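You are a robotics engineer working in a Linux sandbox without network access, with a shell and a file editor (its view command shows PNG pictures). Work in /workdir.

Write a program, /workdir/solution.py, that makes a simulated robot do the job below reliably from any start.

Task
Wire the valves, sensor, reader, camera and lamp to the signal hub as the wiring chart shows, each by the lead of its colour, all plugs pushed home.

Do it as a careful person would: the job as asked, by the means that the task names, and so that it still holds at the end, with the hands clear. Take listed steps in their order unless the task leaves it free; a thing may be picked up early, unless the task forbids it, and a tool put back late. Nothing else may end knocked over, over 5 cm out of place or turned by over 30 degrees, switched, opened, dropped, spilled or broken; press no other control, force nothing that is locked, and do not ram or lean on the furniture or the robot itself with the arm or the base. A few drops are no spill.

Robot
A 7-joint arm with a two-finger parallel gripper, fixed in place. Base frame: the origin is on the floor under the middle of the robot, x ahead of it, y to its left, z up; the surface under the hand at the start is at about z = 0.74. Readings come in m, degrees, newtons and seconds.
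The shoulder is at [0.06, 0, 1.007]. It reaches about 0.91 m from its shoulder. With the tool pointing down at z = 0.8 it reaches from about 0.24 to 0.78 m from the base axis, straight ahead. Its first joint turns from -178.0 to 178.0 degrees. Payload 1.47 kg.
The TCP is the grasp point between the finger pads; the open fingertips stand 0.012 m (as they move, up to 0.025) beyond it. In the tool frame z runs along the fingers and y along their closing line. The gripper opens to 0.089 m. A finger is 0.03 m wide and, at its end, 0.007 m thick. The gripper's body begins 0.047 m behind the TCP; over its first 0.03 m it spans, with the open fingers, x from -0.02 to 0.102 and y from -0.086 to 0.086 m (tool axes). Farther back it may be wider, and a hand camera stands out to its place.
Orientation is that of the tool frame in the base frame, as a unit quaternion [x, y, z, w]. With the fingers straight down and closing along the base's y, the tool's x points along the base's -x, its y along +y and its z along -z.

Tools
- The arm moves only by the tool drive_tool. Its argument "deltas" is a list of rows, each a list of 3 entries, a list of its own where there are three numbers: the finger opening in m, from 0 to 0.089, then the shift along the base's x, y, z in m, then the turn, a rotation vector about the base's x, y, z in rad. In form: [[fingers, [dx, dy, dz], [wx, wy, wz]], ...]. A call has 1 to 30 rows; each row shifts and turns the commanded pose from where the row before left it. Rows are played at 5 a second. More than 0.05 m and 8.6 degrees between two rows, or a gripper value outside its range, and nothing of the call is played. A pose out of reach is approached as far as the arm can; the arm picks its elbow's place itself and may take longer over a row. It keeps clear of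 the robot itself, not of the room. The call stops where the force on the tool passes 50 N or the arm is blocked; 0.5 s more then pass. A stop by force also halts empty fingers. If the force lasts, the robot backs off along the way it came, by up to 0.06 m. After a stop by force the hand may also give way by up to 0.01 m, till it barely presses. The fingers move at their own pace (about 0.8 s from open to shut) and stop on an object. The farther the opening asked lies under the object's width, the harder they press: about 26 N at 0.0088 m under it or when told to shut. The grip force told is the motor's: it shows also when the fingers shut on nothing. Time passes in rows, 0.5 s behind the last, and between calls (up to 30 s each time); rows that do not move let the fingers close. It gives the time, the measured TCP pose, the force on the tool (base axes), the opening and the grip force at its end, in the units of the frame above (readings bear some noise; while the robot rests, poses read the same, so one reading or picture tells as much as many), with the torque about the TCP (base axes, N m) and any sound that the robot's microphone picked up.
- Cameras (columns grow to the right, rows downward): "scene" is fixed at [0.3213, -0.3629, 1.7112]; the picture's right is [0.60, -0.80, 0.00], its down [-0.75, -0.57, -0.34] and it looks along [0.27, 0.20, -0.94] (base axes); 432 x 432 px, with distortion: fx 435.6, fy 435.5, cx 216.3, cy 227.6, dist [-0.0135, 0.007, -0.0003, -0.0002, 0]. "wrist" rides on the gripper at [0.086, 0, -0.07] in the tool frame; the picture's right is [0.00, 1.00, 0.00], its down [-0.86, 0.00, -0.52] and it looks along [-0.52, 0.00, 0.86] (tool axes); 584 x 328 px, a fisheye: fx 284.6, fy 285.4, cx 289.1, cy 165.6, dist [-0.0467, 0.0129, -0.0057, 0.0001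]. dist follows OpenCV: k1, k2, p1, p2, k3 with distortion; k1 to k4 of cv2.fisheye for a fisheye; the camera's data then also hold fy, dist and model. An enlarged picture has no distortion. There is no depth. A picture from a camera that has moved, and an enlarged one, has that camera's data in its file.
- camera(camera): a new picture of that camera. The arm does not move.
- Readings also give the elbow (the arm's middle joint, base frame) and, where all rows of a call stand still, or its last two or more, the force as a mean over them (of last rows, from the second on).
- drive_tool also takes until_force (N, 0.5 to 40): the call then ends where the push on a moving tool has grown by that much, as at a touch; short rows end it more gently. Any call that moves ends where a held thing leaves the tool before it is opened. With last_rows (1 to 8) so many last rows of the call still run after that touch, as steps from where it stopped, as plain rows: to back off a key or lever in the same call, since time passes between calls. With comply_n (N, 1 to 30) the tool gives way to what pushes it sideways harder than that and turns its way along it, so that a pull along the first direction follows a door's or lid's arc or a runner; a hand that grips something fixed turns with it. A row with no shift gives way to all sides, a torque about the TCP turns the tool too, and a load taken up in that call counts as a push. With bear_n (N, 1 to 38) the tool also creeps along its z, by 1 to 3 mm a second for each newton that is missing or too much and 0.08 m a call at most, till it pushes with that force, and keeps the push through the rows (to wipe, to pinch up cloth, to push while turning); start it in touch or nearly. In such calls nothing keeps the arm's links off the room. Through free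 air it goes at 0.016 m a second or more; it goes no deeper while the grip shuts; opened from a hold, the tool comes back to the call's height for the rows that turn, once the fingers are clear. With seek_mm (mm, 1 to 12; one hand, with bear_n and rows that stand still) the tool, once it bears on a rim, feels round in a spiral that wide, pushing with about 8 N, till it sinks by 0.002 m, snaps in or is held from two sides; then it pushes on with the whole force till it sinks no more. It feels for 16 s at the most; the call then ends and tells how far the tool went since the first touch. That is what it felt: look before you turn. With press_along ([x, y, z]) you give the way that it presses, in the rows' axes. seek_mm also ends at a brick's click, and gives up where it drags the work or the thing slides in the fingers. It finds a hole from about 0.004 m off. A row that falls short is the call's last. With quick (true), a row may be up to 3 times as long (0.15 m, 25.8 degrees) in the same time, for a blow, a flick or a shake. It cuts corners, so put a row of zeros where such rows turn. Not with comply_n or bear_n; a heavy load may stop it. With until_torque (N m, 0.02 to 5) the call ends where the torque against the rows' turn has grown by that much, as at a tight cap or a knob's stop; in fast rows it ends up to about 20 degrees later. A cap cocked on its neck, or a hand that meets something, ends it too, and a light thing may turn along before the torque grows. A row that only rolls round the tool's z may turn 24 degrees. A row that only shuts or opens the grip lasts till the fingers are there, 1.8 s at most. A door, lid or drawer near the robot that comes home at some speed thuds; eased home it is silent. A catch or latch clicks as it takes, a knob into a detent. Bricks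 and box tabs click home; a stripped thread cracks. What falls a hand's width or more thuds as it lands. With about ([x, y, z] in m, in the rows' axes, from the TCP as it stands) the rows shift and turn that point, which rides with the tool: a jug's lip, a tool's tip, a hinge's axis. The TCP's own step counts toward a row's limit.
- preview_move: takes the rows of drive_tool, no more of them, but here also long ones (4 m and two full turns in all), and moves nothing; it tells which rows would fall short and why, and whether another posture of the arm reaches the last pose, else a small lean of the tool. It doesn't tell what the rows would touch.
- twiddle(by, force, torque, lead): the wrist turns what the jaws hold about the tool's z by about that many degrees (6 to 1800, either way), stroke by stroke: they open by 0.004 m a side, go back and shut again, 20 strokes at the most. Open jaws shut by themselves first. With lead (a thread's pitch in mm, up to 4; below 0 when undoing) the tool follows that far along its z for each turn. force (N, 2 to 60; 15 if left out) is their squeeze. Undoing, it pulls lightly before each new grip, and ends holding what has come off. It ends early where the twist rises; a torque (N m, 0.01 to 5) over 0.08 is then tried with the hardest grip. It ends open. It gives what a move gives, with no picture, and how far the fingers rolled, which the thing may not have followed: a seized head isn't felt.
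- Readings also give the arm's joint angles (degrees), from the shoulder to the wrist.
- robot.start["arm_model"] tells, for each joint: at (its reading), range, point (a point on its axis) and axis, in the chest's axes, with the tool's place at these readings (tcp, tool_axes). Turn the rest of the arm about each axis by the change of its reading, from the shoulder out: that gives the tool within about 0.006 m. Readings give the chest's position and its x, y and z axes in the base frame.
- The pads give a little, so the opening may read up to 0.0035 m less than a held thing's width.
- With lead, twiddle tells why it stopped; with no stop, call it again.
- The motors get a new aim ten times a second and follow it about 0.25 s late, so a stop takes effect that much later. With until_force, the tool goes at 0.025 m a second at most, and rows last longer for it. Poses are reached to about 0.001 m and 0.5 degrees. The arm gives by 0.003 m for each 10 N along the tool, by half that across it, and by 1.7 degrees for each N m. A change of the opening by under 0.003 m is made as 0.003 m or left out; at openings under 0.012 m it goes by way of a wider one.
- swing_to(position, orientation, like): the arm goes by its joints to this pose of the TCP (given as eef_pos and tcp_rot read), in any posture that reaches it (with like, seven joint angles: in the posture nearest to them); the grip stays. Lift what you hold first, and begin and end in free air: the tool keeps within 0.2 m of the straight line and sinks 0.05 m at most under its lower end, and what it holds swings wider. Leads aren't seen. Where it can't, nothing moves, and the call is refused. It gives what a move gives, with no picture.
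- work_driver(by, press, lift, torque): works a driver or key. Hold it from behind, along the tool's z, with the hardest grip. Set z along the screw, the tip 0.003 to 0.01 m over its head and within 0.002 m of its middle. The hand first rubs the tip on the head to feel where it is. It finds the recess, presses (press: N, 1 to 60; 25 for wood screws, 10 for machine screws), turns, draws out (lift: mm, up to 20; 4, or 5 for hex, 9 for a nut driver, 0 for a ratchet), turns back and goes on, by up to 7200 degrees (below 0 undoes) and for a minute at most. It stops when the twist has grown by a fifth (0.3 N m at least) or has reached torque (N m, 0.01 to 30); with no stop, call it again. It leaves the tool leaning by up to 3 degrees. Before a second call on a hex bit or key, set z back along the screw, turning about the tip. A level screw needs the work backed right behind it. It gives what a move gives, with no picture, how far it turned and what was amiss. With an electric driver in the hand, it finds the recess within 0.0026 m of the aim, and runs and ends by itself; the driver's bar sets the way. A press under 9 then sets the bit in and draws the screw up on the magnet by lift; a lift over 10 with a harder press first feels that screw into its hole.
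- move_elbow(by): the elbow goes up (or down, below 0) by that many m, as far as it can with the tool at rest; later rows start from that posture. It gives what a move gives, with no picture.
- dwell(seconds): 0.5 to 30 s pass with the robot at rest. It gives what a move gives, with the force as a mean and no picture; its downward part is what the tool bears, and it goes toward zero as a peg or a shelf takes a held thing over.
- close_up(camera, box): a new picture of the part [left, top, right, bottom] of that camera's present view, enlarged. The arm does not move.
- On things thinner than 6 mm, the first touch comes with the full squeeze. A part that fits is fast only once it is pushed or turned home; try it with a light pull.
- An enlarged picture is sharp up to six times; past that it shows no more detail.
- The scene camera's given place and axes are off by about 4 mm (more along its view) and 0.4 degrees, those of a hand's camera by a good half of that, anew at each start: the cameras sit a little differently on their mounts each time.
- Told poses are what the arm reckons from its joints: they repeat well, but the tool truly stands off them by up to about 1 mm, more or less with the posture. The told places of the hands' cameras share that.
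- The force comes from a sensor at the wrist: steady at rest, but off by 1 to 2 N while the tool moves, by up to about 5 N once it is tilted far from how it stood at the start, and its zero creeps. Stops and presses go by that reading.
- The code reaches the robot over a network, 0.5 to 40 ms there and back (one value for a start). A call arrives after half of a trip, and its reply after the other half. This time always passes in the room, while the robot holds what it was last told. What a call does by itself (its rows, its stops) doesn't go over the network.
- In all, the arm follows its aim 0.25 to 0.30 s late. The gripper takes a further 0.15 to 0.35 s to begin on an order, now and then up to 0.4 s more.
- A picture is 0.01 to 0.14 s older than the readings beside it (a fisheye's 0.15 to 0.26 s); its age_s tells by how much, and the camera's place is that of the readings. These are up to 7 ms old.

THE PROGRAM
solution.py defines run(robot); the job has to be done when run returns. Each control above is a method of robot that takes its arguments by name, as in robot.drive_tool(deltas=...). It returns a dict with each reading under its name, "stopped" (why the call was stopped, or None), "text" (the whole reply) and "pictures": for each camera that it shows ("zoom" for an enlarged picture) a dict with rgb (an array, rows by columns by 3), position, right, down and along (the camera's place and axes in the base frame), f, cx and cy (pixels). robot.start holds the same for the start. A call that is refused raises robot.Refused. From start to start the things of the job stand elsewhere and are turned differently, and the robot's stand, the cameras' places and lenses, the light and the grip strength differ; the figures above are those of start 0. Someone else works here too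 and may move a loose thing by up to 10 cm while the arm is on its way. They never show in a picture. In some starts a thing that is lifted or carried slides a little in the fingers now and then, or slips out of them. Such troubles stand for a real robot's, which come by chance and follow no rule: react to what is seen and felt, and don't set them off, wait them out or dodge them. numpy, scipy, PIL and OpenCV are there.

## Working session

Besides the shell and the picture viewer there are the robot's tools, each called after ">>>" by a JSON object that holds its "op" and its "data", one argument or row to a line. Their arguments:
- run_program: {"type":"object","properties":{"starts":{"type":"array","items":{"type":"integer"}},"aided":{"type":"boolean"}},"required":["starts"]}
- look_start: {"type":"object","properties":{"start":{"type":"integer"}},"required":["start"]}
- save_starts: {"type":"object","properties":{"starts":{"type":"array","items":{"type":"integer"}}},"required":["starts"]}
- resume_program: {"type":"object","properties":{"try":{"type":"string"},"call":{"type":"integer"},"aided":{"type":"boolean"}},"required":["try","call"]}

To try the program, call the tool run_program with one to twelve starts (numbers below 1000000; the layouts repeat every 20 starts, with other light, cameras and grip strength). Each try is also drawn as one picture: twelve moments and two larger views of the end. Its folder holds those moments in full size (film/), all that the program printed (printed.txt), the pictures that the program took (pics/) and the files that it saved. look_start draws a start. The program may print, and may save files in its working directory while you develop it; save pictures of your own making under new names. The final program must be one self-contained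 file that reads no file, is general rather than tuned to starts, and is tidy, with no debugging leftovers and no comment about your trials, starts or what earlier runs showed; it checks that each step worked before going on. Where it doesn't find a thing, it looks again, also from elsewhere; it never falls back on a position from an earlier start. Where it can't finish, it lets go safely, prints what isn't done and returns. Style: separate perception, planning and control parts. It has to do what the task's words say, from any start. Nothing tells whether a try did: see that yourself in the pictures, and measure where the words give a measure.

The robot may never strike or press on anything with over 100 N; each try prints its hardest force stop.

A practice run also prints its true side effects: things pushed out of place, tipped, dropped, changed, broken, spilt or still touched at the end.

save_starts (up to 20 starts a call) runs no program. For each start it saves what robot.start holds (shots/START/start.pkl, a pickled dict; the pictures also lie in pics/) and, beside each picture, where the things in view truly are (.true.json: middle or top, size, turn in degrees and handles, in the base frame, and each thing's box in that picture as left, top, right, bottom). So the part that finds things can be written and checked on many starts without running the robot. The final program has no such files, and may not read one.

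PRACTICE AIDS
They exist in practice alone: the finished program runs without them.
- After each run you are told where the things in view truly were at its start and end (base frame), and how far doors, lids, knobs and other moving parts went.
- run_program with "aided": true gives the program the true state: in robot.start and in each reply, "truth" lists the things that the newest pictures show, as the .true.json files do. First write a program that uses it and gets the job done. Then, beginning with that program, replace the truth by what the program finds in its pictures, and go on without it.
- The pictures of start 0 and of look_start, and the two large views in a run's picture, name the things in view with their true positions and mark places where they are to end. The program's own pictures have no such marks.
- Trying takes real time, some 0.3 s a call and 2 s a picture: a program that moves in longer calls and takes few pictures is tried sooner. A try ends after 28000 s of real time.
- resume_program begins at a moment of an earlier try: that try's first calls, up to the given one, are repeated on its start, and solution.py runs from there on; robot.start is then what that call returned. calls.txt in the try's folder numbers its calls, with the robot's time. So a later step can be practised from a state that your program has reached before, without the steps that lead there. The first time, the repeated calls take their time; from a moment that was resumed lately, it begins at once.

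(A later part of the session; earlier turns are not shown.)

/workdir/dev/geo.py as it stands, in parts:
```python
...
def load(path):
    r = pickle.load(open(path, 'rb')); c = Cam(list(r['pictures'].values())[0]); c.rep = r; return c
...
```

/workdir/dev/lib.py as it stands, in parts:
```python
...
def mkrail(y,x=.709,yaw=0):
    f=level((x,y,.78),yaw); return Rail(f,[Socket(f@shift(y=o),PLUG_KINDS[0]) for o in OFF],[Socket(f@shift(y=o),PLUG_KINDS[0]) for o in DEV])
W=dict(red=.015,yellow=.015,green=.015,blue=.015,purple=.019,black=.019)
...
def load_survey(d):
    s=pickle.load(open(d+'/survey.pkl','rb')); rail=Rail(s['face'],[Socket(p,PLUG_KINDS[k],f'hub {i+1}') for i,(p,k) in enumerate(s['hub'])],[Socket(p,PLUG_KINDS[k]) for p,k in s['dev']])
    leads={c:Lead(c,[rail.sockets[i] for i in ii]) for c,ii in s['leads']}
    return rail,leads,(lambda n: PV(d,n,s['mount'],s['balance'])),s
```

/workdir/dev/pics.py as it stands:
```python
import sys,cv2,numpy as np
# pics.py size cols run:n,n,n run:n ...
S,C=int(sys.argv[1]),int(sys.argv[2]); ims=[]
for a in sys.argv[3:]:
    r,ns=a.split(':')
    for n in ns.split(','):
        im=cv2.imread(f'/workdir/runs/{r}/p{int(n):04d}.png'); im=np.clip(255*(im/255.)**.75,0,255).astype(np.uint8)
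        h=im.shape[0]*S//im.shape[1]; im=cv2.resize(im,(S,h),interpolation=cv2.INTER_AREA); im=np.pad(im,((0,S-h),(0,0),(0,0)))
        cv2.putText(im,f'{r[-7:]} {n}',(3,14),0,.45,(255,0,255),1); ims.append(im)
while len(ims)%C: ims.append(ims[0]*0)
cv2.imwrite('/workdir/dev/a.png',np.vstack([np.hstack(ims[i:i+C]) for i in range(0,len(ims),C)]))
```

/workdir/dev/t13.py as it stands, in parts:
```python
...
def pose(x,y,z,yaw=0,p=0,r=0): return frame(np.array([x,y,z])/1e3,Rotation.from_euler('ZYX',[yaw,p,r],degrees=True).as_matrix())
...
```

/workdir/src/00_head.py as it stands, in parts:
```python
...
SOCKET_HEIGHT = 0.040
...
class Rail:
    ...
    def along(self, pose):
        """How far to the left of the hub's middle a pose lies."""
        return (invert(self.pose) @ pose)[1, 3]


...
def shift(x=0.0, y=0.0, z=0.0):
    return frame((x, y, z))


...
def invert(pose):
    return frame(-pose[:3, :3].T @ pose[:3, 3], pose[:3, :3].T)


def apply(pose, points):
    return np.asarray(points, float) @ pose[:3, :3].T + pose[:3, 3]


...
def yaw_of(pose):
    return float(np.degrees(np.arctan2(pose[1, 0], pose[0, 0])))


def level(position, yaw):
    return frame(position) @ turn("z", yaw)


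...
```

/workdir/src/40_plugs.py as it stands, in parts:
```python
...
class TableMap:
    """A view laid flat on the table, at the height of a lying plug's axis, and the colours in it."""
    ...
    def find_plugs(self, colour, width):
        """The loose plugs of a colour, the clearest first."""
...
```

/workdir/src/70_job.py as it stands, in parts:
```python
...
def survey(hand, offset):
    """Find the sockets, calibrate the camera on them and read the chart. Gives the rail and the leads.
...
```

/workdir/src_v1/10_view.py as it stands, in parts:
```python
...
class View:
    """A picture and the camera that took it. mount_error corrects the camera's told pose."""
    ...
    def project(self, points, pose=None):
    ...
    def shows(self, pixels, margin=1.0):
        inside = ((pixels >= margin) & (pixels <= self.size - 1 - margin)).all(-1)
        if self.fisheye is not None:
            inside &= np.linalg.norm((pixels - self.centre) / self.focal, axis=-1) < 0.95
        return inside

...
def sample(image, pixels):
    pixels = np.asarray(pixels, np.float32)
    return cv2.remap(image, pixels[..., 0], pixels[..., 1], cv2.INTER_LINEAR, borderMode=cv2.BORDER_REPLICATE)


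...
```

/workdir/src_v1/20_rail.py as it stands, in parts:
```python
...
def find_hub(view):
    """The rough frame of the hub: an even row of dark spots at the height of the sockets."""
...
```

```bash
cd /workdir; python dev/over.py 011_start2 011_start5 | cut -c1-260
```

```text
===== 011_start2
 ~ ~ ~
#29 red 132s ~ [579,221,748 y-8] g1.12 t0.21 [572,169,748 y-8] g0.41 IN:hub 2 push <snap>
#63 red 234s [582,229,748 y27] g2.59 t0.39 TOW
#80 red 290s ~ [606,233,748 y45] g- t0.85 TOW
#99 red 366s ~ ~ [636,235,751 y37] g1.89 t0.57 IN:dev ~ push <snap>
#132 yellow 476s [677,164,748 y7] g0.42 IN:dev pushX pushX pushX STOP[stopped in row 1: the fo] !plug was lost or held back on its way.
#182 yellow 728s [689,110,748 y-16] g1.98 t1.60 [694,241,748 y6] g- t1.39 TOW
#207 yellow 835s [679,116,748 y-7] g1.72 t1.60 [648,214,748 y5] g0.31 IN:dev pushX pushX pushX STOP[stopped in row 1: the fo] !plug was lost or held back on its way.
#258 yellow 1108s !yellow plug is not where it seemed to be.
#266 yellow 1125s [679,115,748 y-13] g1.69 t1.60 [695,232,748 y3] g- t0.51 TOW
#289 yellow 1216s [669,121,748 y-7] g1.71 t1.60 [648,204,748 y2] g0.29 IN:dev pushX pushX pushX !yellow plug did not go into yellow lead's device.
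#341 yellow 1409s [653,128,748 y-14] g1.76 t1.60 [650,203,748 y0] g0.29 t0.10 IN:dev pushX pushX pushX STOP[stopped in row 1: the fo] !plug was lost or held back on its way.
#393 blue 1594s [685,275,748 y26] g- t0.79 [658,318,748 y29] g1.04 t0.11 TOW
#416 blue 1657s [661,274,748 y4] g0.39 IN:hub 1 push <snap>
#443 blue 1725s ~ [635,384,748 y65] g- t0.32 TOW
#462 blue 1780s [642,410,748 y67] g- t0.16 TOW
#479 blue 1826s [610,424,748 y75] g- t0.15 TOW
#496 blue 1870s [571,413,748 y78] g- t0.21 TOW
#513 blue 1911s [596,395,748 y60] g- t0.31 TOW
#530 purple 1953s [625,-136,748 y-4] g1.23 t0.22 [629,-83,748 y-4] g0.46 IN:hub 6 push <snap>
#562 purple 2029s [627,-140,748 y-18] g1.18 t0.18 TOW
#579 purple 2075s ~ [621,-180,748 y-41] g1.54 t0.51 IN:dev push <snap> ~
#609 black 2178s [612,-8,748 y-4] g0.73 IN:dev push <snap>
#635 black 2273s [616,50,748 y38] g1.84 t0.11 TOW
#652 black 2348s [629,48,748 y44] g0.91 t0.11 IN:hub 4 push <snap>
#678 green 2455s [664,-196,748 y2] g1.44 t0.32 [666,-247,748 y1] g1.10 t0.15 TOW
#701 green 2535s [664,-196,748 y1] g1.68 t0.29 [643,-279,748 y-4] g1.10 t0.16 IN:dev push <snap>
#734 green 2640s [664,-196,748 y1] g1.51 t0.29 TOW
#751 green 2698s [666,-194,748 y21] g0.60 IN:hub 5 push <snap> ~
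#803 yellow 2867s [660,124,748 y-15] g1.71 t1.60 [677,239,748 y4] g0.29 t0.10 IN:dev pushX pushX pushX STOP[stopped in row 1: the fo] !plug was lost or held back on its way.
#855 yellow 3033s !yellow plug is not where it seemed to be.
#863 yellow 3046s [664,122,748 y-19] g1.77 t1.60 [694,235,748 y-0] g0.38 t0.10 TOW
#886 yellow 3104s [653,129,748 y-19] g1.70 t1.60 [648,236,748 y-0] g0.31 IN:dev pushX pushX pushX !yellow plug did not go into yellow lead's device.
#936 yellow 3288s [650,133,748 y-21] g1.73 t1.60 [648,237,748 y-2] g0.33 t0.10 IN:dev pushX pushX pushX !yellow plug did not go into yellow lead's device.
#991 yellow 3525s [651,134,748 y-22] g1.72 t1.60 [650,237,748 y-4] g0.32 t0.10 IN:dev pushX pushX pushX !yellow plug did not go into yellow lead's device.
#1041 yellow 3749s !yellow plug is not where it seemed to be.
#1049 blue 3764s ~ [560,387,748 y65] g- t0.37 TOW
#1068 blue 3831s [526,391,748 y69] g- t0.26 TOW
#1085 blue 3890s [563,381,748 y58] g- t0.42 TOW
#1102 blue 3943s [525,390,748 y69] g- t0.25 TOW
#1119 blue 3992s [557,378,748 y57] g- t0.57 TOW
#1136 blue 4047s [538,386,748 y63] g- t0.43 TOW
#1153 blue 4100s ~ ~ !blue plug is not where it seemed to be. ~
#1191 yellow 4188s [652,136,748 y-18] g1.75 t1.60 [650,238,748 y-4] g0.32 t0.10 IN:dev pushX pushX pushX !yellow plug did not go into yellow lead's device.
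#1243 yellow 4374s [657,137,748 y-21] g1.69 t1.60 [653,238,748 y-5] g0.32 t0.10 TOW
#1266 yellow 4442s [640,149,748 y-13] g1.70 t1.60 [640,238,748 y0] g0.31 IN:dev pushX pushX pushX !yellow plug did not go into yellow lead's device.
#1319 yellow 4677s !yellow plug is not where it seemed to be.
#1327 yellow 4691s !yellow plug is not where it seemed to be.
#1335 yellow 4706s !yellow plug is not where it seemed to be.
#1343 yellow 4722s !yellow plug is not where it seemed to be.
#1351 blue 4736s [586,361,750 y41] g1.49 t0.25 IN:dev push <snap> ~ ~
Not done: the yellow plug into the yellow lead's device, the yellow plug into hub 3.
END 4909 s real
===== 011_start5
 ~ ~ ~
#30 red 129s ~ [651,117,747 y-18] g0.31 IN:dev push <snap>
#58 red 204s [634,65,747 y-37] g0.31 IN:hub 2 push <snap>
#84 blue 285s [677,213,747 y7] g0.24 IN:hub 1 push <snap>
#111 blue 377s [671,269,747 y34] g2.30 t1.64 IN:dev STOP[stopped in row 4: the fo] STOP[stopped in row 1: the fo] !plug was lost or held back on its way.
#127 blue 416s [675,266,747 y46] g2.55 t1.77 TOW ~ <pop>
#146 blue 481s [628,293,747 y58] g1.42 t0.23 IN:dev push <snap> ~
#174 yellow 579s [667,26,747 y-3] g1.84 t1.60 [663,-25,747 y-3] g0.43 IN:hub 3 push <snap>
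#206 yellow 688s !yellow plug is not where it seemed to be.
#214 yellow 706s !yellow plug is not where it seemed to be.
#222 yellow 722s !yellow plug is not where it seemed to be.
#230 yellow 741s !yellow plug is not where it seemed to be.
#238 yellow 759s !yellow plug is not where it seemed to be.
#246 yellow 777s !yellow plug is not where it seemed to be.
#254 purple 796s ~ [588,-212,747 y-7] g1.19 t0.12 [594,-162,747 y-7] g1.90 t0.42 TOW
#279 purple 905s [600,-235,747 y-1] g1.31 t0.12 [595,-161,747 y-7] g1.93 t0.49 IN:dev push <snap>
#312 purple 1030s [598,-152,747 y33] g0.45 IN:hub 6 push <snap>
#338 black 1139s [676,-124,747 y13] g1.87 t1.52 [664,-74,747 y13] g1.65 t0.10 TOW
#361 black 1215s [676,-124,747 y14] g1.87 t1.60 [644,-71,747 y12] g1.54 t0.10 TOW
#384 black 1290s [674,-123,747 y16] g1.86 t1.60 [648,-69,747 y13] g1.66 t0.10 TOW
#407 black 1350s [674,-123,747 y16] g1.86 t1.60 [651,-66,747 y11] g1.36 t0.10 IN:hub 4 push <snap>
#439 black 1426s [675,-125,747 y9] g1.82 t0.52 TOW
#456 black 1485s [651,-152,747 y-17] g1.87 t0.31 TOW
#473 black 1532s [648,-147,747 y-18] g1.79 t0.25 IN:dev STOP[stopped in row 1: the he] <pop> !plug was lost or held back on its way.
#491 green 1579s [596,-292,747 y18] g0.50 IN:hub 5 push <snap>
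#520 green 1654s [599,-333,747 y-33] g0.86 IN:dev push <snap> ~
#573 red 1757s [685,267,747 y23] g0.35 IN:dev push <snap>
#600 yellow 1811s [667,27,747 y-3] g1.86 t1.61 IN:dev STOP[stopped in row 4: the fo] !plug was lost or held back on its way.
#617 yellow 1864s [684,39,747 y12] g2.28 t1.75 TOW STOP[stopped in row 3: the fo] !plug was lost or held back on its way.
#633 yellow 1907s ~ [673,37,747 y15] g1.91 t1.61 IN:dev !a finger came down on something beside yellow plug.
#647 yellow 1940s [674,38,747 y15] g1.89 t1.60 IN:dev <pop> !a finger came down on something beside yellow plug.
#659 yellow 1969s [672,41,747 y13] g1.93 t1.62 IN:dev pushX STOP[stopped in row 1: the fo] STOP[stopped in row 1: the fo] !plug was lost or held back on its way.
#687 yellow 2065s [696,138,766 y12] g1.98 t1.62 TOW
#704 yellow 2120s [650,162,747 y18] g0.46 IN:dev pushX pushX push <snap> STOP[stopped in row 2: it san]
#750 purple 2361s [695,-155,747 y24] g1.37 t0.68 IN:hub 6 push <snap>
#778 black 2463s [699,-29,747 y37] g- t- !there is no room to take a black plug.
#786 black 2486s [699,-29,747 y37] g- t- !there is no room to take a black plug.
#794 black 2510s [699,-29,747 y37] g- t- !there is no room to take a black plug.
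#802 black 2535s [699,-29,747 y37] g- t- !there is no room to take a black plug.
#810 black 2560s [699,-29,747 y37] g- t- !there is no room to take a black plug.
#818 black 2585s [699,-29,747 y37] g- t- !there is no room to take a black plug.
#826 black 2610s [698,-28,747 y37] g- t- !there is no room to take a black plug. ~
#860 red 2692s !red plug is not where it seemed to be.
#868 red 2706s !red plug is not where it seemed to be.
#876 red 2720s !red plug is not where it seemed to be.
#884 red 2735s !red plug is not where it seemed to be.
#892 red 2750s !red plug is not where it seemed to be.
#900 red 2765s !red plug is not where it seemed to be.
#908 red 2778s !red plug is not where it seemed to be.
#916 black 2792s ~ [699,-29,747 y37] g- t- !there is no room to take a black plug.
#926 black 2824s [699,-29,747 y37] g- t- !there is no room to take a black plug.
#934 black 2848s [700,-29,747 y37] g- t- !there is no room to take a black plug.
#942 black 2873s [699,-29,747 y37] g- t- !there is no room to take a black plug.
#950 black 2891s [699,-29,747 y37] g- t- !there is no room to take a black plug.
#958 black 2908s [699,-29,747 y37] g- t- !there is no room to take a black plug.
#966 black 2927s [699,-29,747 y37] g- t- !there is no room to take a black plug. ~
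Not done: the red plug into hub 2, the black plug into the black lead's device.
END 2991 s real
```

View /workdir/runs/011_start1/film.png

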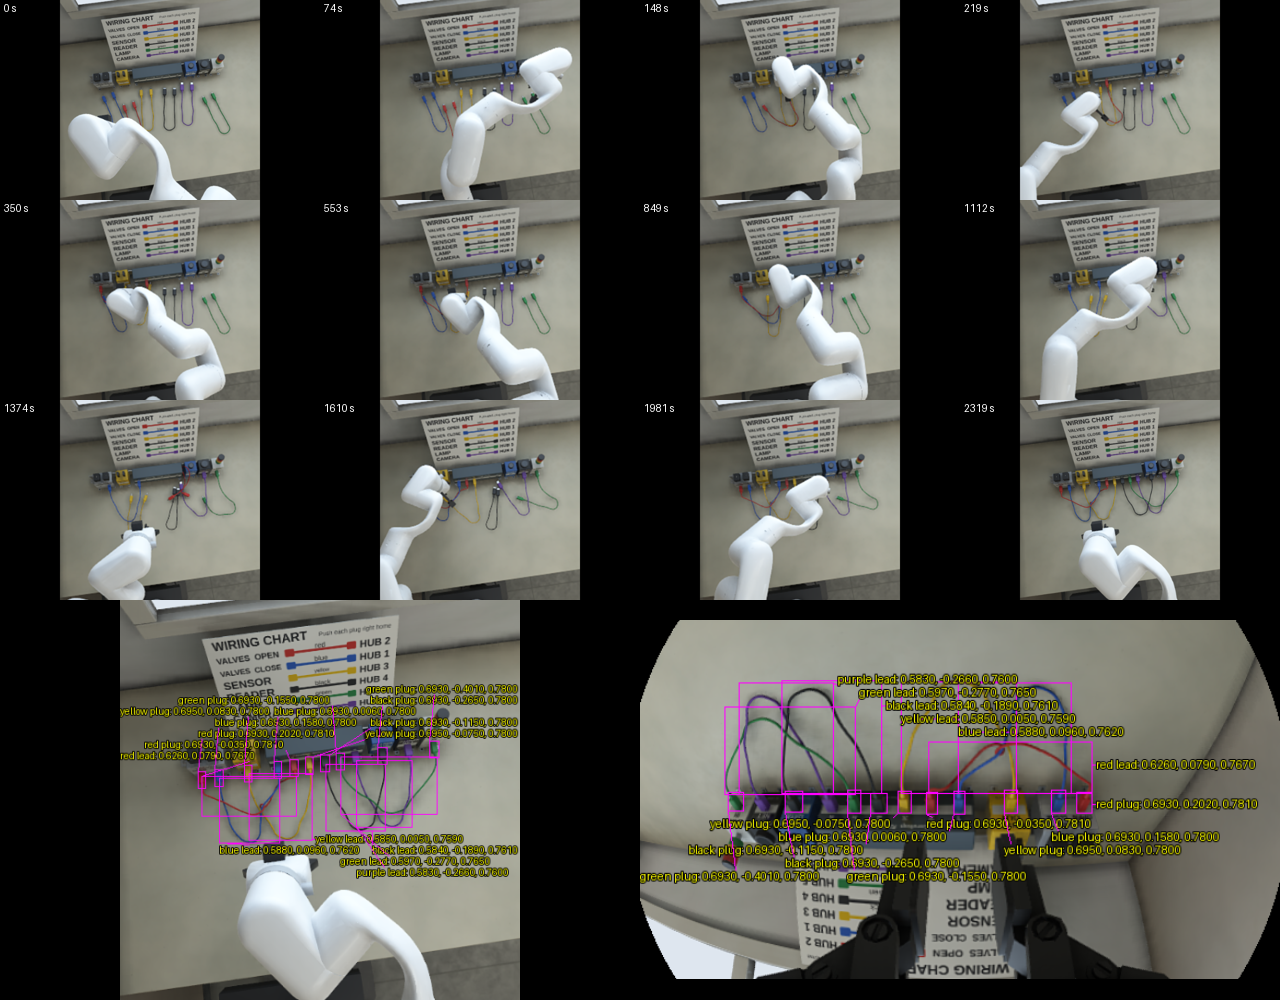

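```bash
cd /workdir; grep -n "camera 0" runs/011_start2/printed.txt | awk '{print $2}' | tr '\n' ' '; python dev/pics.py 584 3 011_start2:30,64,133,394,444,531,563,610,636,679,735,804; python - <<'E'
import cv2,numpy as np
im=cv2.imread('/workdir/dev/a.png'); rows=[im[i*584:i*584+328] for i in range(4)]; cv2.imwrite('/workdir/dev/a.png',np.vstack(rows))
E
```

```text
#3 #25 #27 #29 #31 #65 #82 #101 #134 #184 #186 #209 #260 #268 #291 #343 #395 #418 #445 #464 #481 #498 #515 #532 #564 #581 #611 #637 #654 #680 #703 #736 #753 #805 #857 #865 #888 #938 #993 #1043 #1051 #1070 #1087 #1104 #1121 #1138 #1155 #1193 #1245 #1268 #1321 #1329 #1337 #1345 #1353 [ WARN:0@0.013] global loadsave.cpp:275 findDecoder imread_('/workdir/runs/011_start2/p0030.png'): can't open/read file: check file path/integrity
Traceback (most recent call last):
  File "/workdir/dev/pics.py", line 7, in <module>
    im=cv2.imread(f'/workdir/runs/{r}/p{int(n):04d}.png'); im=np.clip(255*(im/255.)**.75,0,255).astype(np.uint8)
                                                                           ~~^~~~~
TypeError: unsupported operand type(s) for /: 'NoneType' and 'float'
```

```bash
cd /workdir; cat > dev/wide.py <<'E'
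import sys,cv2,numpy as np
# wide.py cols run:n,n ...   wide wrist pictures, turned the right way up
C=int(sys.argv[1]); ims=[]
for a in sys.argv[2:]:
    r,ns=a.split(':')
    for n in ns.split(','):
        im=cv2.imread(f'/workdir/runs/{r}/p{int(n):04d}.png'); im=np.clip(255*(im/255.)**.75,0,255).astype(np.uint8)
        im=np.ascontiguousarray(im[:230,60:-60][::-1,::-1])
        cv2.putText(im,f'{r[-7:]} {n}',(3,14),0,.45,(255,0,255),1); ims.append(im)
while len(ims)%C: ims.append(ims[0]*0)
cv2.imwrite('/workdir/dev/a.png',np.vstack([np.hstack(ims[i:i+C]) for i in range(0,len(ims),C)]))
E
python dev/wide.py 3 011_start2:31,65,134,395,445,532,564,611,637,680,736,805 011_start5:32,60,86,113,176,208
```

```text
(no output)
```

View /workdir/dev/a.png

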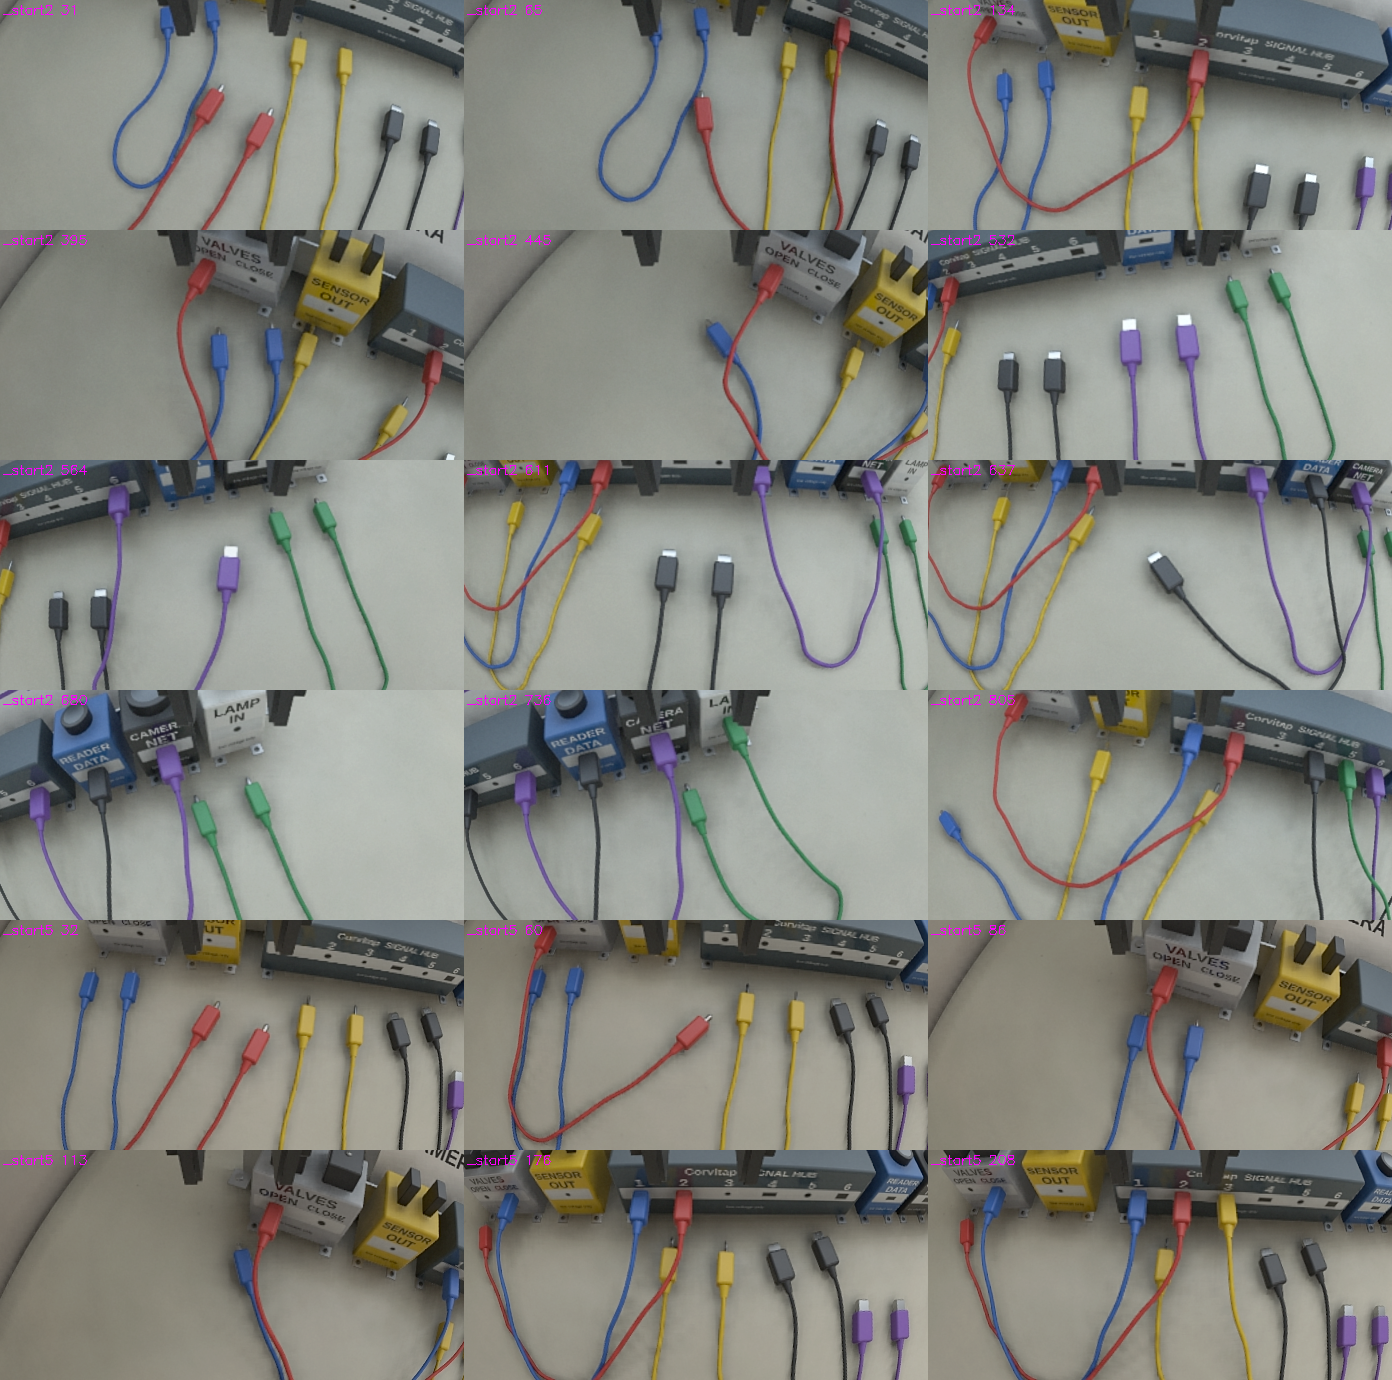

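```bash
cd /workdir; ls shots/3 shots/3/pics; python - <<'E'
import json,glob
for f in glob.glob('/workdir/shots/3/pics/*.true.json'):
    print(f)
    d=json.load(open(f))
    for t in (d if isinstance(d,list) else d.get('things',d)): print('  ',t)
E
ls dev; cat dev/t13.py
```

```text
shots/3:
pics
start.pkl

shots/3/pics:
000_scene.json
000_scene.png
000_scene.true.json
000_wrist.json
000_wrist.png
000_wrist.true.json
/workdir/shots/3/pics/000_wrist.true.json
   {'name': 'red lead', 'centre': [0.444, 0.106, 0.743], 'corners': [[0.371, 0.093, 0.742], [0.532, 0.07, 0.747], [0.538, 0.121, 0.747], [0.381, 0.137, 0.742]], 'top_z': 0.748, 'box': [255, 65, 304, 171]}
   {'name': 'red plug', 'centre': [0.562, 0.119, 0.747], 'size': [0.015, 0.015, 0.052], 'yaw': -97.0, 'tilt': 90, 'foot_top_z': [0.74, 0.755], 'box': [281, 171, 292, 197]}
   {'name': 'red plug', 'centre': [0.556, 0.067, 0.747], 'size': [0.015, 0.015, 0.052], 'yaw': -97.0, 'tilt': 90, 'foot_top_z': [0.74, 0.755], 'box': [250, 167, 261, 193]}
   {'name': 'blue lead', 'centre': [0.542, 0.192, 0.743], 'corners': [[0.473, 0.207, 0.742], [0.469, 0.169, 0.742], [0.635, 0.172, 0.747], [0.632, 0.224, 0.747]], 'top_z': 0.748, 'box': [309, 126, 349, 215]}
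   {'name': 'blue plug', 'centre': [0.656, 0.225, 0.747], 'size': [0.015, 0.015, 0.052], 'yaw': -87.0, 'tilt': 90, 'foot_top_z': [0.74, 0.755], 'box': [337, 213, 346, 234]}
   {'name': 'blue plug', 'centre': [0.659, 0.173, 0.747], 'size': [0.015, 0.015, 0.052], 'yaw': -87.0, 'tilt': 90, 'foot_top_z': [0.74, 0.755], 'box': [310, 215, 319, 236]}
   {'name': 'yellow lead', 'centre': [0.541, -0.007, 0.743], 'corners': [[0.468, -0.001, 0.742], [0.472, -0.041, 0.742], [0.636, -0.015, 0.747], [0.626, 0.036, 0.747]], 'top_z': 0.748, 'box': [187, 127, 242, 215]}
   {'name': 'yellow plug', 'centre': [0.652, 0.042, 0.747], 'size': [0.015, 0.015, 0.057], 'yaw': -78.0, 'tilt': 90, 'foot_top_z': [0.74, 0.755], 'box': [240, 210, 252, 233]}
   {'name': 'yellow plug', 'centre': [0.662, -0.009, 0.747], 'size': [0.015, 0.015, 0.057], 'yaw': -78.0, 'tilt': 90, 'foot_top_z': [0.74, 0.755], 'box': [214, 214, 228, 235]}
   {'name': 'black lead', 'centre': [0.517, -0.137, 0.744], 'corners': [[0.443, -0.155, 0.742], [0.464, -0.192, 0.742], [0.61, -0.119, 0.749], [0.583, -0.065, 0.747]], 'top_z': 0.749, 'box': [114, 117, 187, 203]}
   {'name': 'black plug', 'centre': [0.604, -0.053, 0.747], 'size': [0.019, 0.015, 0.052], 'yaw': -59.0, 'tilt': 90, 'foot_top_z': [0.74, 0.755], 'box': [185, 190, 206, 213]}
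   {'name': 'black plug', 'centre': [0.631, -0.107, 0.748], 'size': [0.019, 0.015, 0.052], 'yaw': -60.0, 'tilt': 88, 'foot_top_z': [0.74, 0.756], 'box': [162, 201, 182, 220]}
   {'name': 'green lead', 'centre': [0.531, -0.297, 0.743], 'corners': [[0.455, -0.297, 0.742], [0.61, -0.35, 0.747], [0.626, -0.3, 0.747], [0.466, -0.256, 0.742]], 'top_z': 0.748, 'box': [74, 129, 100, 204]}
   {'name': 'green plug', 'centre': [0.649, -0.308, 0.747], 'size': [0.015, 0.015, 0.052], 'yaw': -108.0, 'tilt': 90, 'foot_top_z': [0.74, 0.755], 'box': [95, 202, 104, 220]}
   {'name': 'green plug', 'centre': [0.633, -0.357, 0.747], 'size': [0.015, 0.015, 0.052], 'yaw': -108.0, 'tilt': 90, 'foot_top_z': [0.74, 0.755], 'box': [78, 194, 87, 213]}
   {'name': 'purple lead', 'centre': [0.535, -0.149, 0.745], 'corners': [[0.459, -0.14, 0.747], [0.612, -0.207, 0.747], [0.626, -0.162, 0.748], [0.475, -0.104, 0.743]], 'top_z': 0.748, 'box': [127, 127, 160, 208]}
/workdir/shots/3/pics/000_scene.true.json
   {'name': 'red lead', 'centre': [0.444, 0.106, 0.743], 'corners': [[0.371, 0.093, 0.742], [0.532, 0.07, 0.747], [0.538, 0.121, 0.747], [0.381, 0.137, 0.742]], 'top_z': 0.748, 'box': [133, 261, 164, 325]}
   {'name': 'red plug', 'centre': [0.562, 0.119, 0.747], 'size': [0.015, 0.015, 0.052], 'yaw': -97.0, 'tilt': 90, 'foot_top_z': [0.74, 0.755], 'box': [136, 239, 145, 262]}
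   {'name': 'red plug', 'centre': [0.556, 0.067, 0.747], 'size': [0.015, 0.015, 0.052], 'yaw': -97.0, 'tilt': 90, 'foot_top_z': [0.74, 0.755], 'box': [160, 240, 168, 264]}
   {'name': 'blue lead', 'centre': [0.542, 0.192, 0.743], 'corners': [[0.473, 0.207, 0.742], [0.469, 0.169, 0.742], [0.635, 0.172, 0.747], [0.632, 0.224, 0.747]], 'top_z': 0.748, 'box': [91, 219, 123, 299]}
   {'name': 'blue plug', 'centre': [0.656, 0.225, 0.747], 'size': [0.015, 0.015, 0.052], 'yaw': -87.0, 'tilt': 90, 'foot_top_z': [0.74, 0.755], 'box': [88, 200, 97, 222]}
   {'name': 'blue plug', 'centre': [0.659, 0.173, 0.747], 'size': [0.015, 0.015, 0.052], 'yaw': -87.0, 'tilt': 90, 'foot_top_z': [0.74, 0.755], 'box': [112, 197, 119, 220]}
   {'name': 'yellow lead', 'centre': [0.541, -0.007, 0.743], 'corners': [[0.468, -0.001, 0.742], [0.472, -0.041, 0.742], [0.636, -0.015, 0.747], [0.626, 0.036, 0.747]], 'top_z': 0.748, 'box': [177, 215, 218, 295]}
   {'name': 'yellow plug', 'centre': [0.652, 0.042, 0.747], 'size': [0.015, 0.015, 0.057], 'yaw': -78.0, 'tilt': 90, 'foot_top_z': [0.74, 0.755], 'box': [170, 197, 179, 222]}
   {'name': 'yellow plug', 'centre': [0.662, -0.009, 0.747], 'size': [0.015, 0.015, 0.057], 'yaw': -78.0, 'tilt': 90, 'foot_top_z': [0.74, 0.755], 'box': [193, 192, 202, 216]}
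   {'name': 'black lead', 'centre': [0.517, -0.137, 0.744], 'corners': [[0.443, -0.155, 0.742], [0.464, -0.192, 0.742], [0.61, -0.119, 0.749], [0.583, -0.065, 0.747]], 'top_z': 0.749, 'box': [224, 224, 287, 300]}
   {'name': 'black plug', 'centre': [0.604, -0.053, 0.747], 'size': [0.019, 0.015, 0.052], 'yaw': -59.0, 'tilt': 90, 'foot_top_z': [0.74, 0.755], 'box': [210, 217, 226, 238]}
   {'name': 'black plug', 'centre': [0.631, -0.107, 0.748], 'size': [0.019, 0.015, 0.052], 'yaw': -60.0, 'tilt': 88, 'foot_top_z': [0.74, 0.756], 'box': [233, 205, 249, 225]}
   {'name': 'green lead', 'centre': [0.531, -0.297, 0.743], 'corners': [[0.455, -0.297, 0.742], [0.61, -0.35, 0.747], [0.626, -0.3, 0.747], [0.466, -0.256, 0.742]], 'top_z': 0.748, 'box': [312, 213, 352, 293]}
   {'name': 'green plug', 'centre': [0.649, -0.308, 0.747], 'size': [0.015, 0.015, 0.052], 'yaw': -108.0, 'tilt': 90, 'foot_top_z': [0.74, 0.755], 'box': [326, 192, 336, 214]}
   {'name': 'green plug', 'centre': [0.633, -0.357, 0.747], 'size': [0.015, 0.015, 0.052], 'yaw': -108.0, 'tilt': 90, 'foot_top_z': [0.74, 0.755], 'box': [349, 198, 359, 220]}
   {'name': 'purple lead', 'centre': [0.535, -0.149, 0.745], 'corners': [[0.459, -0.14, 0.747], [0.612, -0.207, 0.747], [0.626, -0.162, 0.748], [0.475, -0.104, 0.743]], 'top_z': 0.748, 'box': [242, 217, 288, 294]}
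a.png
b.png
ba.py
base.py
fitplug.py
geo.py
kin.py
lib.py
log.sh
only_survey.py
over.py
part.sh
pics.py
plugfit.pkl
sc0.png
sc1.png
sc2.png
sc3.png
sc4.png
sub.py
t1.py
t10.py
t11.py
t12.py
t13.py
t2.py
t3.py
t4.py
t5.py
t6.py
t7.py
t8.py
t9.py
tail.py
wide.py
from lib import *
import re
def pose(x,y,z,yaw=0,p=0,r=0): return frame(np.array([x,y,z])/1e3,Rotation.from_euler('ZYX',[yaw,p,r],degrees=True).as_matrix())
def parse(t): return pose(*map(float,re.findall(r'-?[\d.]+',t)))
def inspections(run):
    d='../runs/'+run; out=[]; pics=None
    for l in open(d+'/printed.txt'):
        m=re.match(r'  fit_lying_plug\[\[pic(\d+), pic(\d+), pic(\d+)\]',l)
        if m: pics=[int(x) for x in m.groups()]
        m=re.match(r'  inspect = (\w+)@\((.*?)\)',l)
        if m: out.append((pics,m[1],parse(m[2])))
    return out
if __name__=='__main__':
  ims=[]
  for run,n in (('011_start1',631),('011_start5',262),('011_start5',352),('011_start2',686),('011_start2',39)):
    rail,leads,V,s=load_survey('../runs/'+run)
    pics,c,p=min(inspections(run),key=lambda e:abs(e[0][2]-n))
    maps=[TableMap(V(k),rail) for k in pics]
    ground=level((*p[:2,3],rail.table),yaw_of(p)); pts=grid(np.arange(-.045,0,.002),np.arange(-.021,.0211,.001),np.arange(.014,.045,.002))
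    res={}
    for col in COLOURS:
        v=clutter_at(maps,apply(ground,pts),[col]); 
        if col==c: v=v*(abs(pts[:,1])>W[c]/2+.003)
        if v.sum()>3: res[col]=(round(float(v.sum())),(pts*v[:,None]).sum(0)/v.sum()*1e3)
    print(run,pics,c,res)
    row=[]
    for m in maps[1:]:
        cx,cy=m.cells(apply(p,(-.025,0,0))).astype(int); sl=np.s_[cy-45:cy+45,cx-45:cx+45]
        L=np.stack([np.max([m.likeness[k] for k in HUES if k!=c],0),m.likeness[c] if c!='black' else 0*m.seen,m.likeness['black']],-1)*255
        row+=[cv2.resize(x[sl],(270,270),interpolation=cv2.INTER_NEAREST) for x in (m.rgb,L)]
    ims.append(np.hstack(row))
  cv2.imwrite('a.png',np.clip(np.vstack(ims),0,255)[...,::-1].astype(np.uint8))
```

```bash
cd /workdir/dev; cat > t14.py <<'E'
# flat maps after insertions, to see the cords' real shapes
from t13 import *
ims=[]
for run,ns in (('011_start2',(65,134,564,611,637,805)),('011_start5',(60,86,176,208,314,493)),('011_start0',(85,111,168,318,504,573))):
    rail,leads,V,s=load_survey('../runs/'+run)
    for n in ns:
        try: v=V(n)
        except Exception: print('no',run,n); continue
        # resample on the table
        plane=rail.pose@shift(z=-SOCKET_HEIGHT+0.02)
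        mid=(invert(rail.pose)@v.pose)[1,3]
        ys=np.arange(mid+.22,mid-.22,-.001); xs=np.arange(.01,-.27,-.001)
        Y,X=np.meshgrid(ys,xs); px=v.project(apply(plane,np.stack([X,Y,0*X],-1)))
        im=np.clip(255*(sample(v.rgb,px)/255)**.75*v.shows(px)[...,None],0,255).astype(np.uint8)[:280,:440].copy()
        for so in rail.sockets:
            c=int((ys[0]-rail.along(so.pose))*1e3); cv2.line(im,(c,10),(c,200),(255,255,255),1)
        for x in (-.05,-.1,-.15,-.2): cv2.line(im,(0,int((.01-x)*1e3)),(8,int((.01-x)*1e3)),(255,0,255),1)
        cv2.putText(im,f'{run[-6:]} {n}',(3,274),0,.45,(255,0,255),1); ims.append(im)
while len(ims)%3: ims.append(ims[0]*0)
cv2.imwrite('a.png',np.vstack([np.hstack(ims[i:i+3]) for i in range(0,len(ims),3)])[...,::-1])
E
for r in 0 5; do grep "camera 0" ../runs/011_start$r/printed.txt | awk '{print $2}' | head -30| tr '\n' ' '; echo; done; python t14.py 2>&1 | grep -v WARN
```

```text
camera camera camera camera camera camera camera camera camera camera camera camera camera camera camera camera camera camera camera camera camera camera camera camera camera camera camera camera camera camera 
camera camera camera camera camera camera camera camera camera camera camera camera camera camera camera camera camera camera camera camera camera camera camera camera camera camera camera camera camera camera 
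```

View /workdir/dev/a.png

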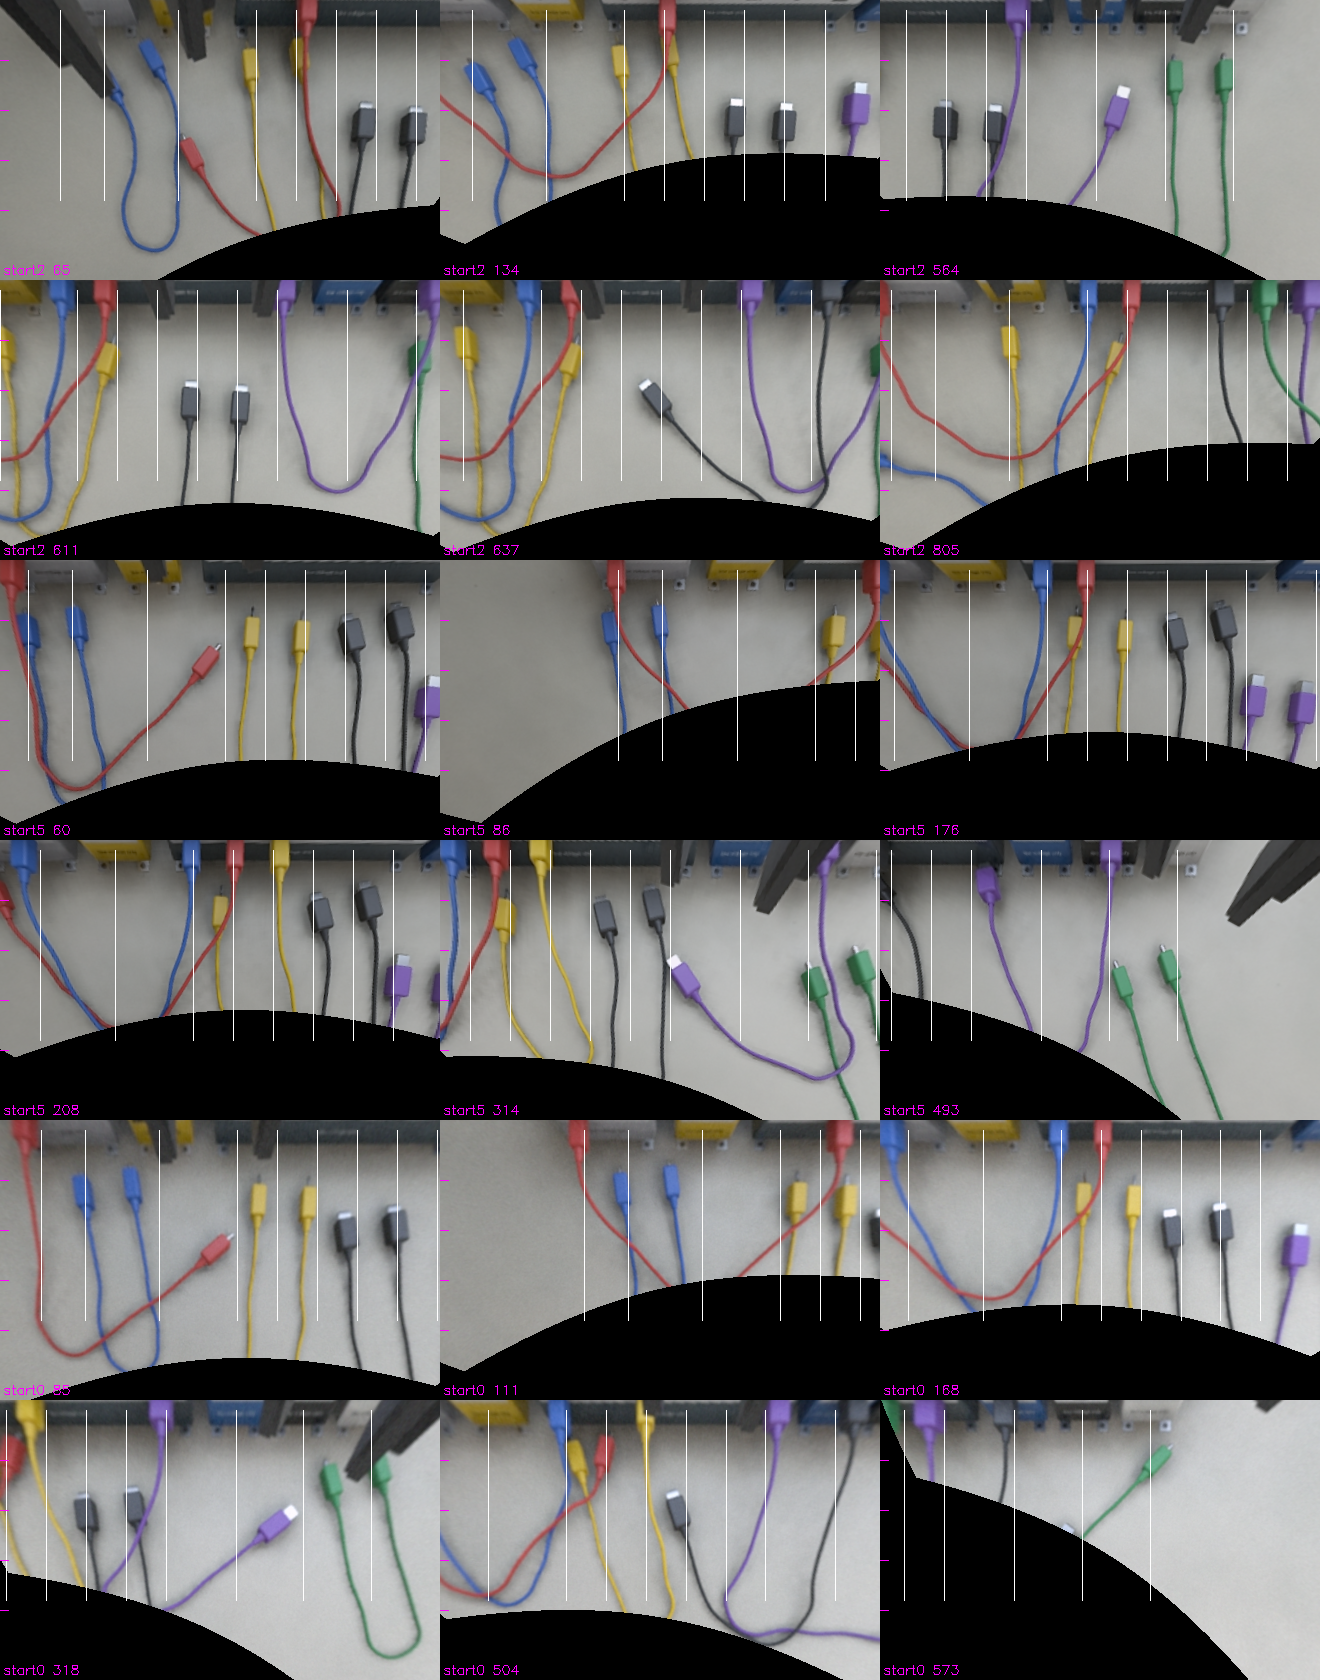

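```bash
cd /workdir/dev; cat > layouts.py <<'E'
from lib import *
KIND=dict(red=0,blue=0,green=0,yellow=1,black=2,purple=3)
SOCK=dict(red=(.297,.06),blue=(.253,.10),yellow=(.178,.02),black=(-.02,-.17),purple=(-.10,-.238),green=(-.06,-.306))
out={}
for k in range(20):
    st=pickle.load(open(f'../shots/{k}/start.pkl','rb')); v=View(st['pictures']['wrist']); face=find_hub(v)
    tr={}
    for c in ('scene','wrist'):
        for t in json.load(open(f'../shots/{k}/pics/000_{c}.true.json')): tr[(t['name'],tuple(t['centre']))]=t
    plugs={c:[] for c in KIND}
    for t in tr.values():
        c,w=t['name'].split()[:2] if ' ' in t['name'] else (None,None)
        if w=='plug': plugs[c].append(level(t['centre'],t['yaw']+90)@shift(.0165))
    rail=mkrail(face[1,3]); m=TableMap(v,rail)
    for c in KIND:
        if len(plugs[c])<2: plugs[c]=[p for s,p in m.find_plugs(c,W[c])][:2]
    print(k,f'{face[1,3]:.3f}',{c:[(round((p[0,3]-.709)*1e3),round((p[1,3]-face[1,3])*1e3),round(yaw_of(p))) for p in sorted(ps,key=lambda p:-p[1,3])] for c,ps in plugs.items()})
    out[k]=(face[1,3],plugs)
pickle.dump(out,open('layouts.pkl','wb'))
E
python layouts.py | sed -e "s/'//g" -e 's/, /,/g'
```

```text
Traceback (most recent call last):
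  File "/workdir/dev/layouts.py", line 9, in <module>
    for t in json.load(open(f'../shots/{k}/pics/000_{c}.true.json')): tr[(t['name'],tuple(t['centre']))]=t
                                                                          ~^^^^^^^^
TypeError: string indices must be integers, not 'str'
```

```bash
cd /workdir/dev; head -c 300 ../shots/0/pics/000_scene.true.json; sed -i "s/for t in json.load(open(f'..\/shots\/{k}\/pics\/000_{c}.true.json')):/for t in json.load(open(f'..\/shots\/{k}\/pics\/000_{c}.true.json'))['things']:/" layouts.py; python layouts.py | sed -e "s/'//g" -e 's/, /,/g'
```

```text
{"time_s": 0.0, "things": [{"name": "red lead", "centre": [0.487, 0.058, 0.743], "corners": [[0.413, 0.048, 0.742], [0.579, 0.029, 0.747], [0.573, 0.055, 0.747], [0.42, 0.089, 0.742]], "top_z": 0.748, "box": [103, 191, 150, 240]}, {"name": "red plug", "centre": [0.596, 0.048, 0.747], "size": [0.015,Traceback (most recent call last):
  File "/workdir/dev/layouts.py", line 14, in <module>
    rail=mkrail(face[1,3]); m=TableMap(v,rail)
                ~~~~^^^^^
TypeError: 'NoneType' object is not subscriptable
```

```bash
cd /workdir/dev; cat > layouts.py <<'E'
from lib import *
KIND=dict(red=0,blue=0,green=0,yellow=1,black=2,purple=3)
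out={}
for k in range(20):
    st=pickle.load(open(f'../shots/{k}/start.pkl','rb')); v=View(st['pictures']['wrist']); face=find_hub(v)
    if face is None:
        sc=View(st['pictures']['scene'])
    tr={}
    for c in ('scene','wrist'):
        for t in json.load(open(f'../shots/{k}/pics/000_{c}.true.json'))['things']: tr[(t['name'],tuple(t['centre']))]=t
    print(k,None if face is None else round(face[1,3],3),sorted({n for n,_ in tr if 'lead' not in n and 'plug' not in n}), [ (pickle.load(open(f,'rb'))['face'][1,3]).round(3) for f in glob.glob(f'../runs/*_start{k}/survey.pkl')][:1], np.mean([t['centre'][1] for (n,_),t in tr.items() if 'plug' in n and 'purple' not in n]).round(3), sum('plug' in n for n,_ in tr))
E
python layouts.py
```

```text
0 None [] [np.float64(-0.094)] -0.077 10
1 None [] [np.float64(-0.096)] -0.054 10
2 0.057 [] [np.float64(0.056)] 0.083 10
3 None [] [] -0.021 10
4 None [] [np.float64(-0.146)] -0.112 10
5 None [] [np.float64(-0.046)] -0.016 10
6 None [] [] -0.027 10
7 None [] [] -0.124 10
8 None [] [] -0.017 10
9 None [] [] -0.077 10
10 None [] [] -0.053 10
11 0.005 [] [] 0.037 10
12 None [] [] -0.046 10
13 None [] [] 0.027 10
14 -0.123 [] [] -0.005 10
15 None [] [] -0.103 10
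16 None [] [] -0.119 10
17 None [] [] -0.046 10
18 None [] [] -0.106 10
19 None [] [] 0.038 10
```

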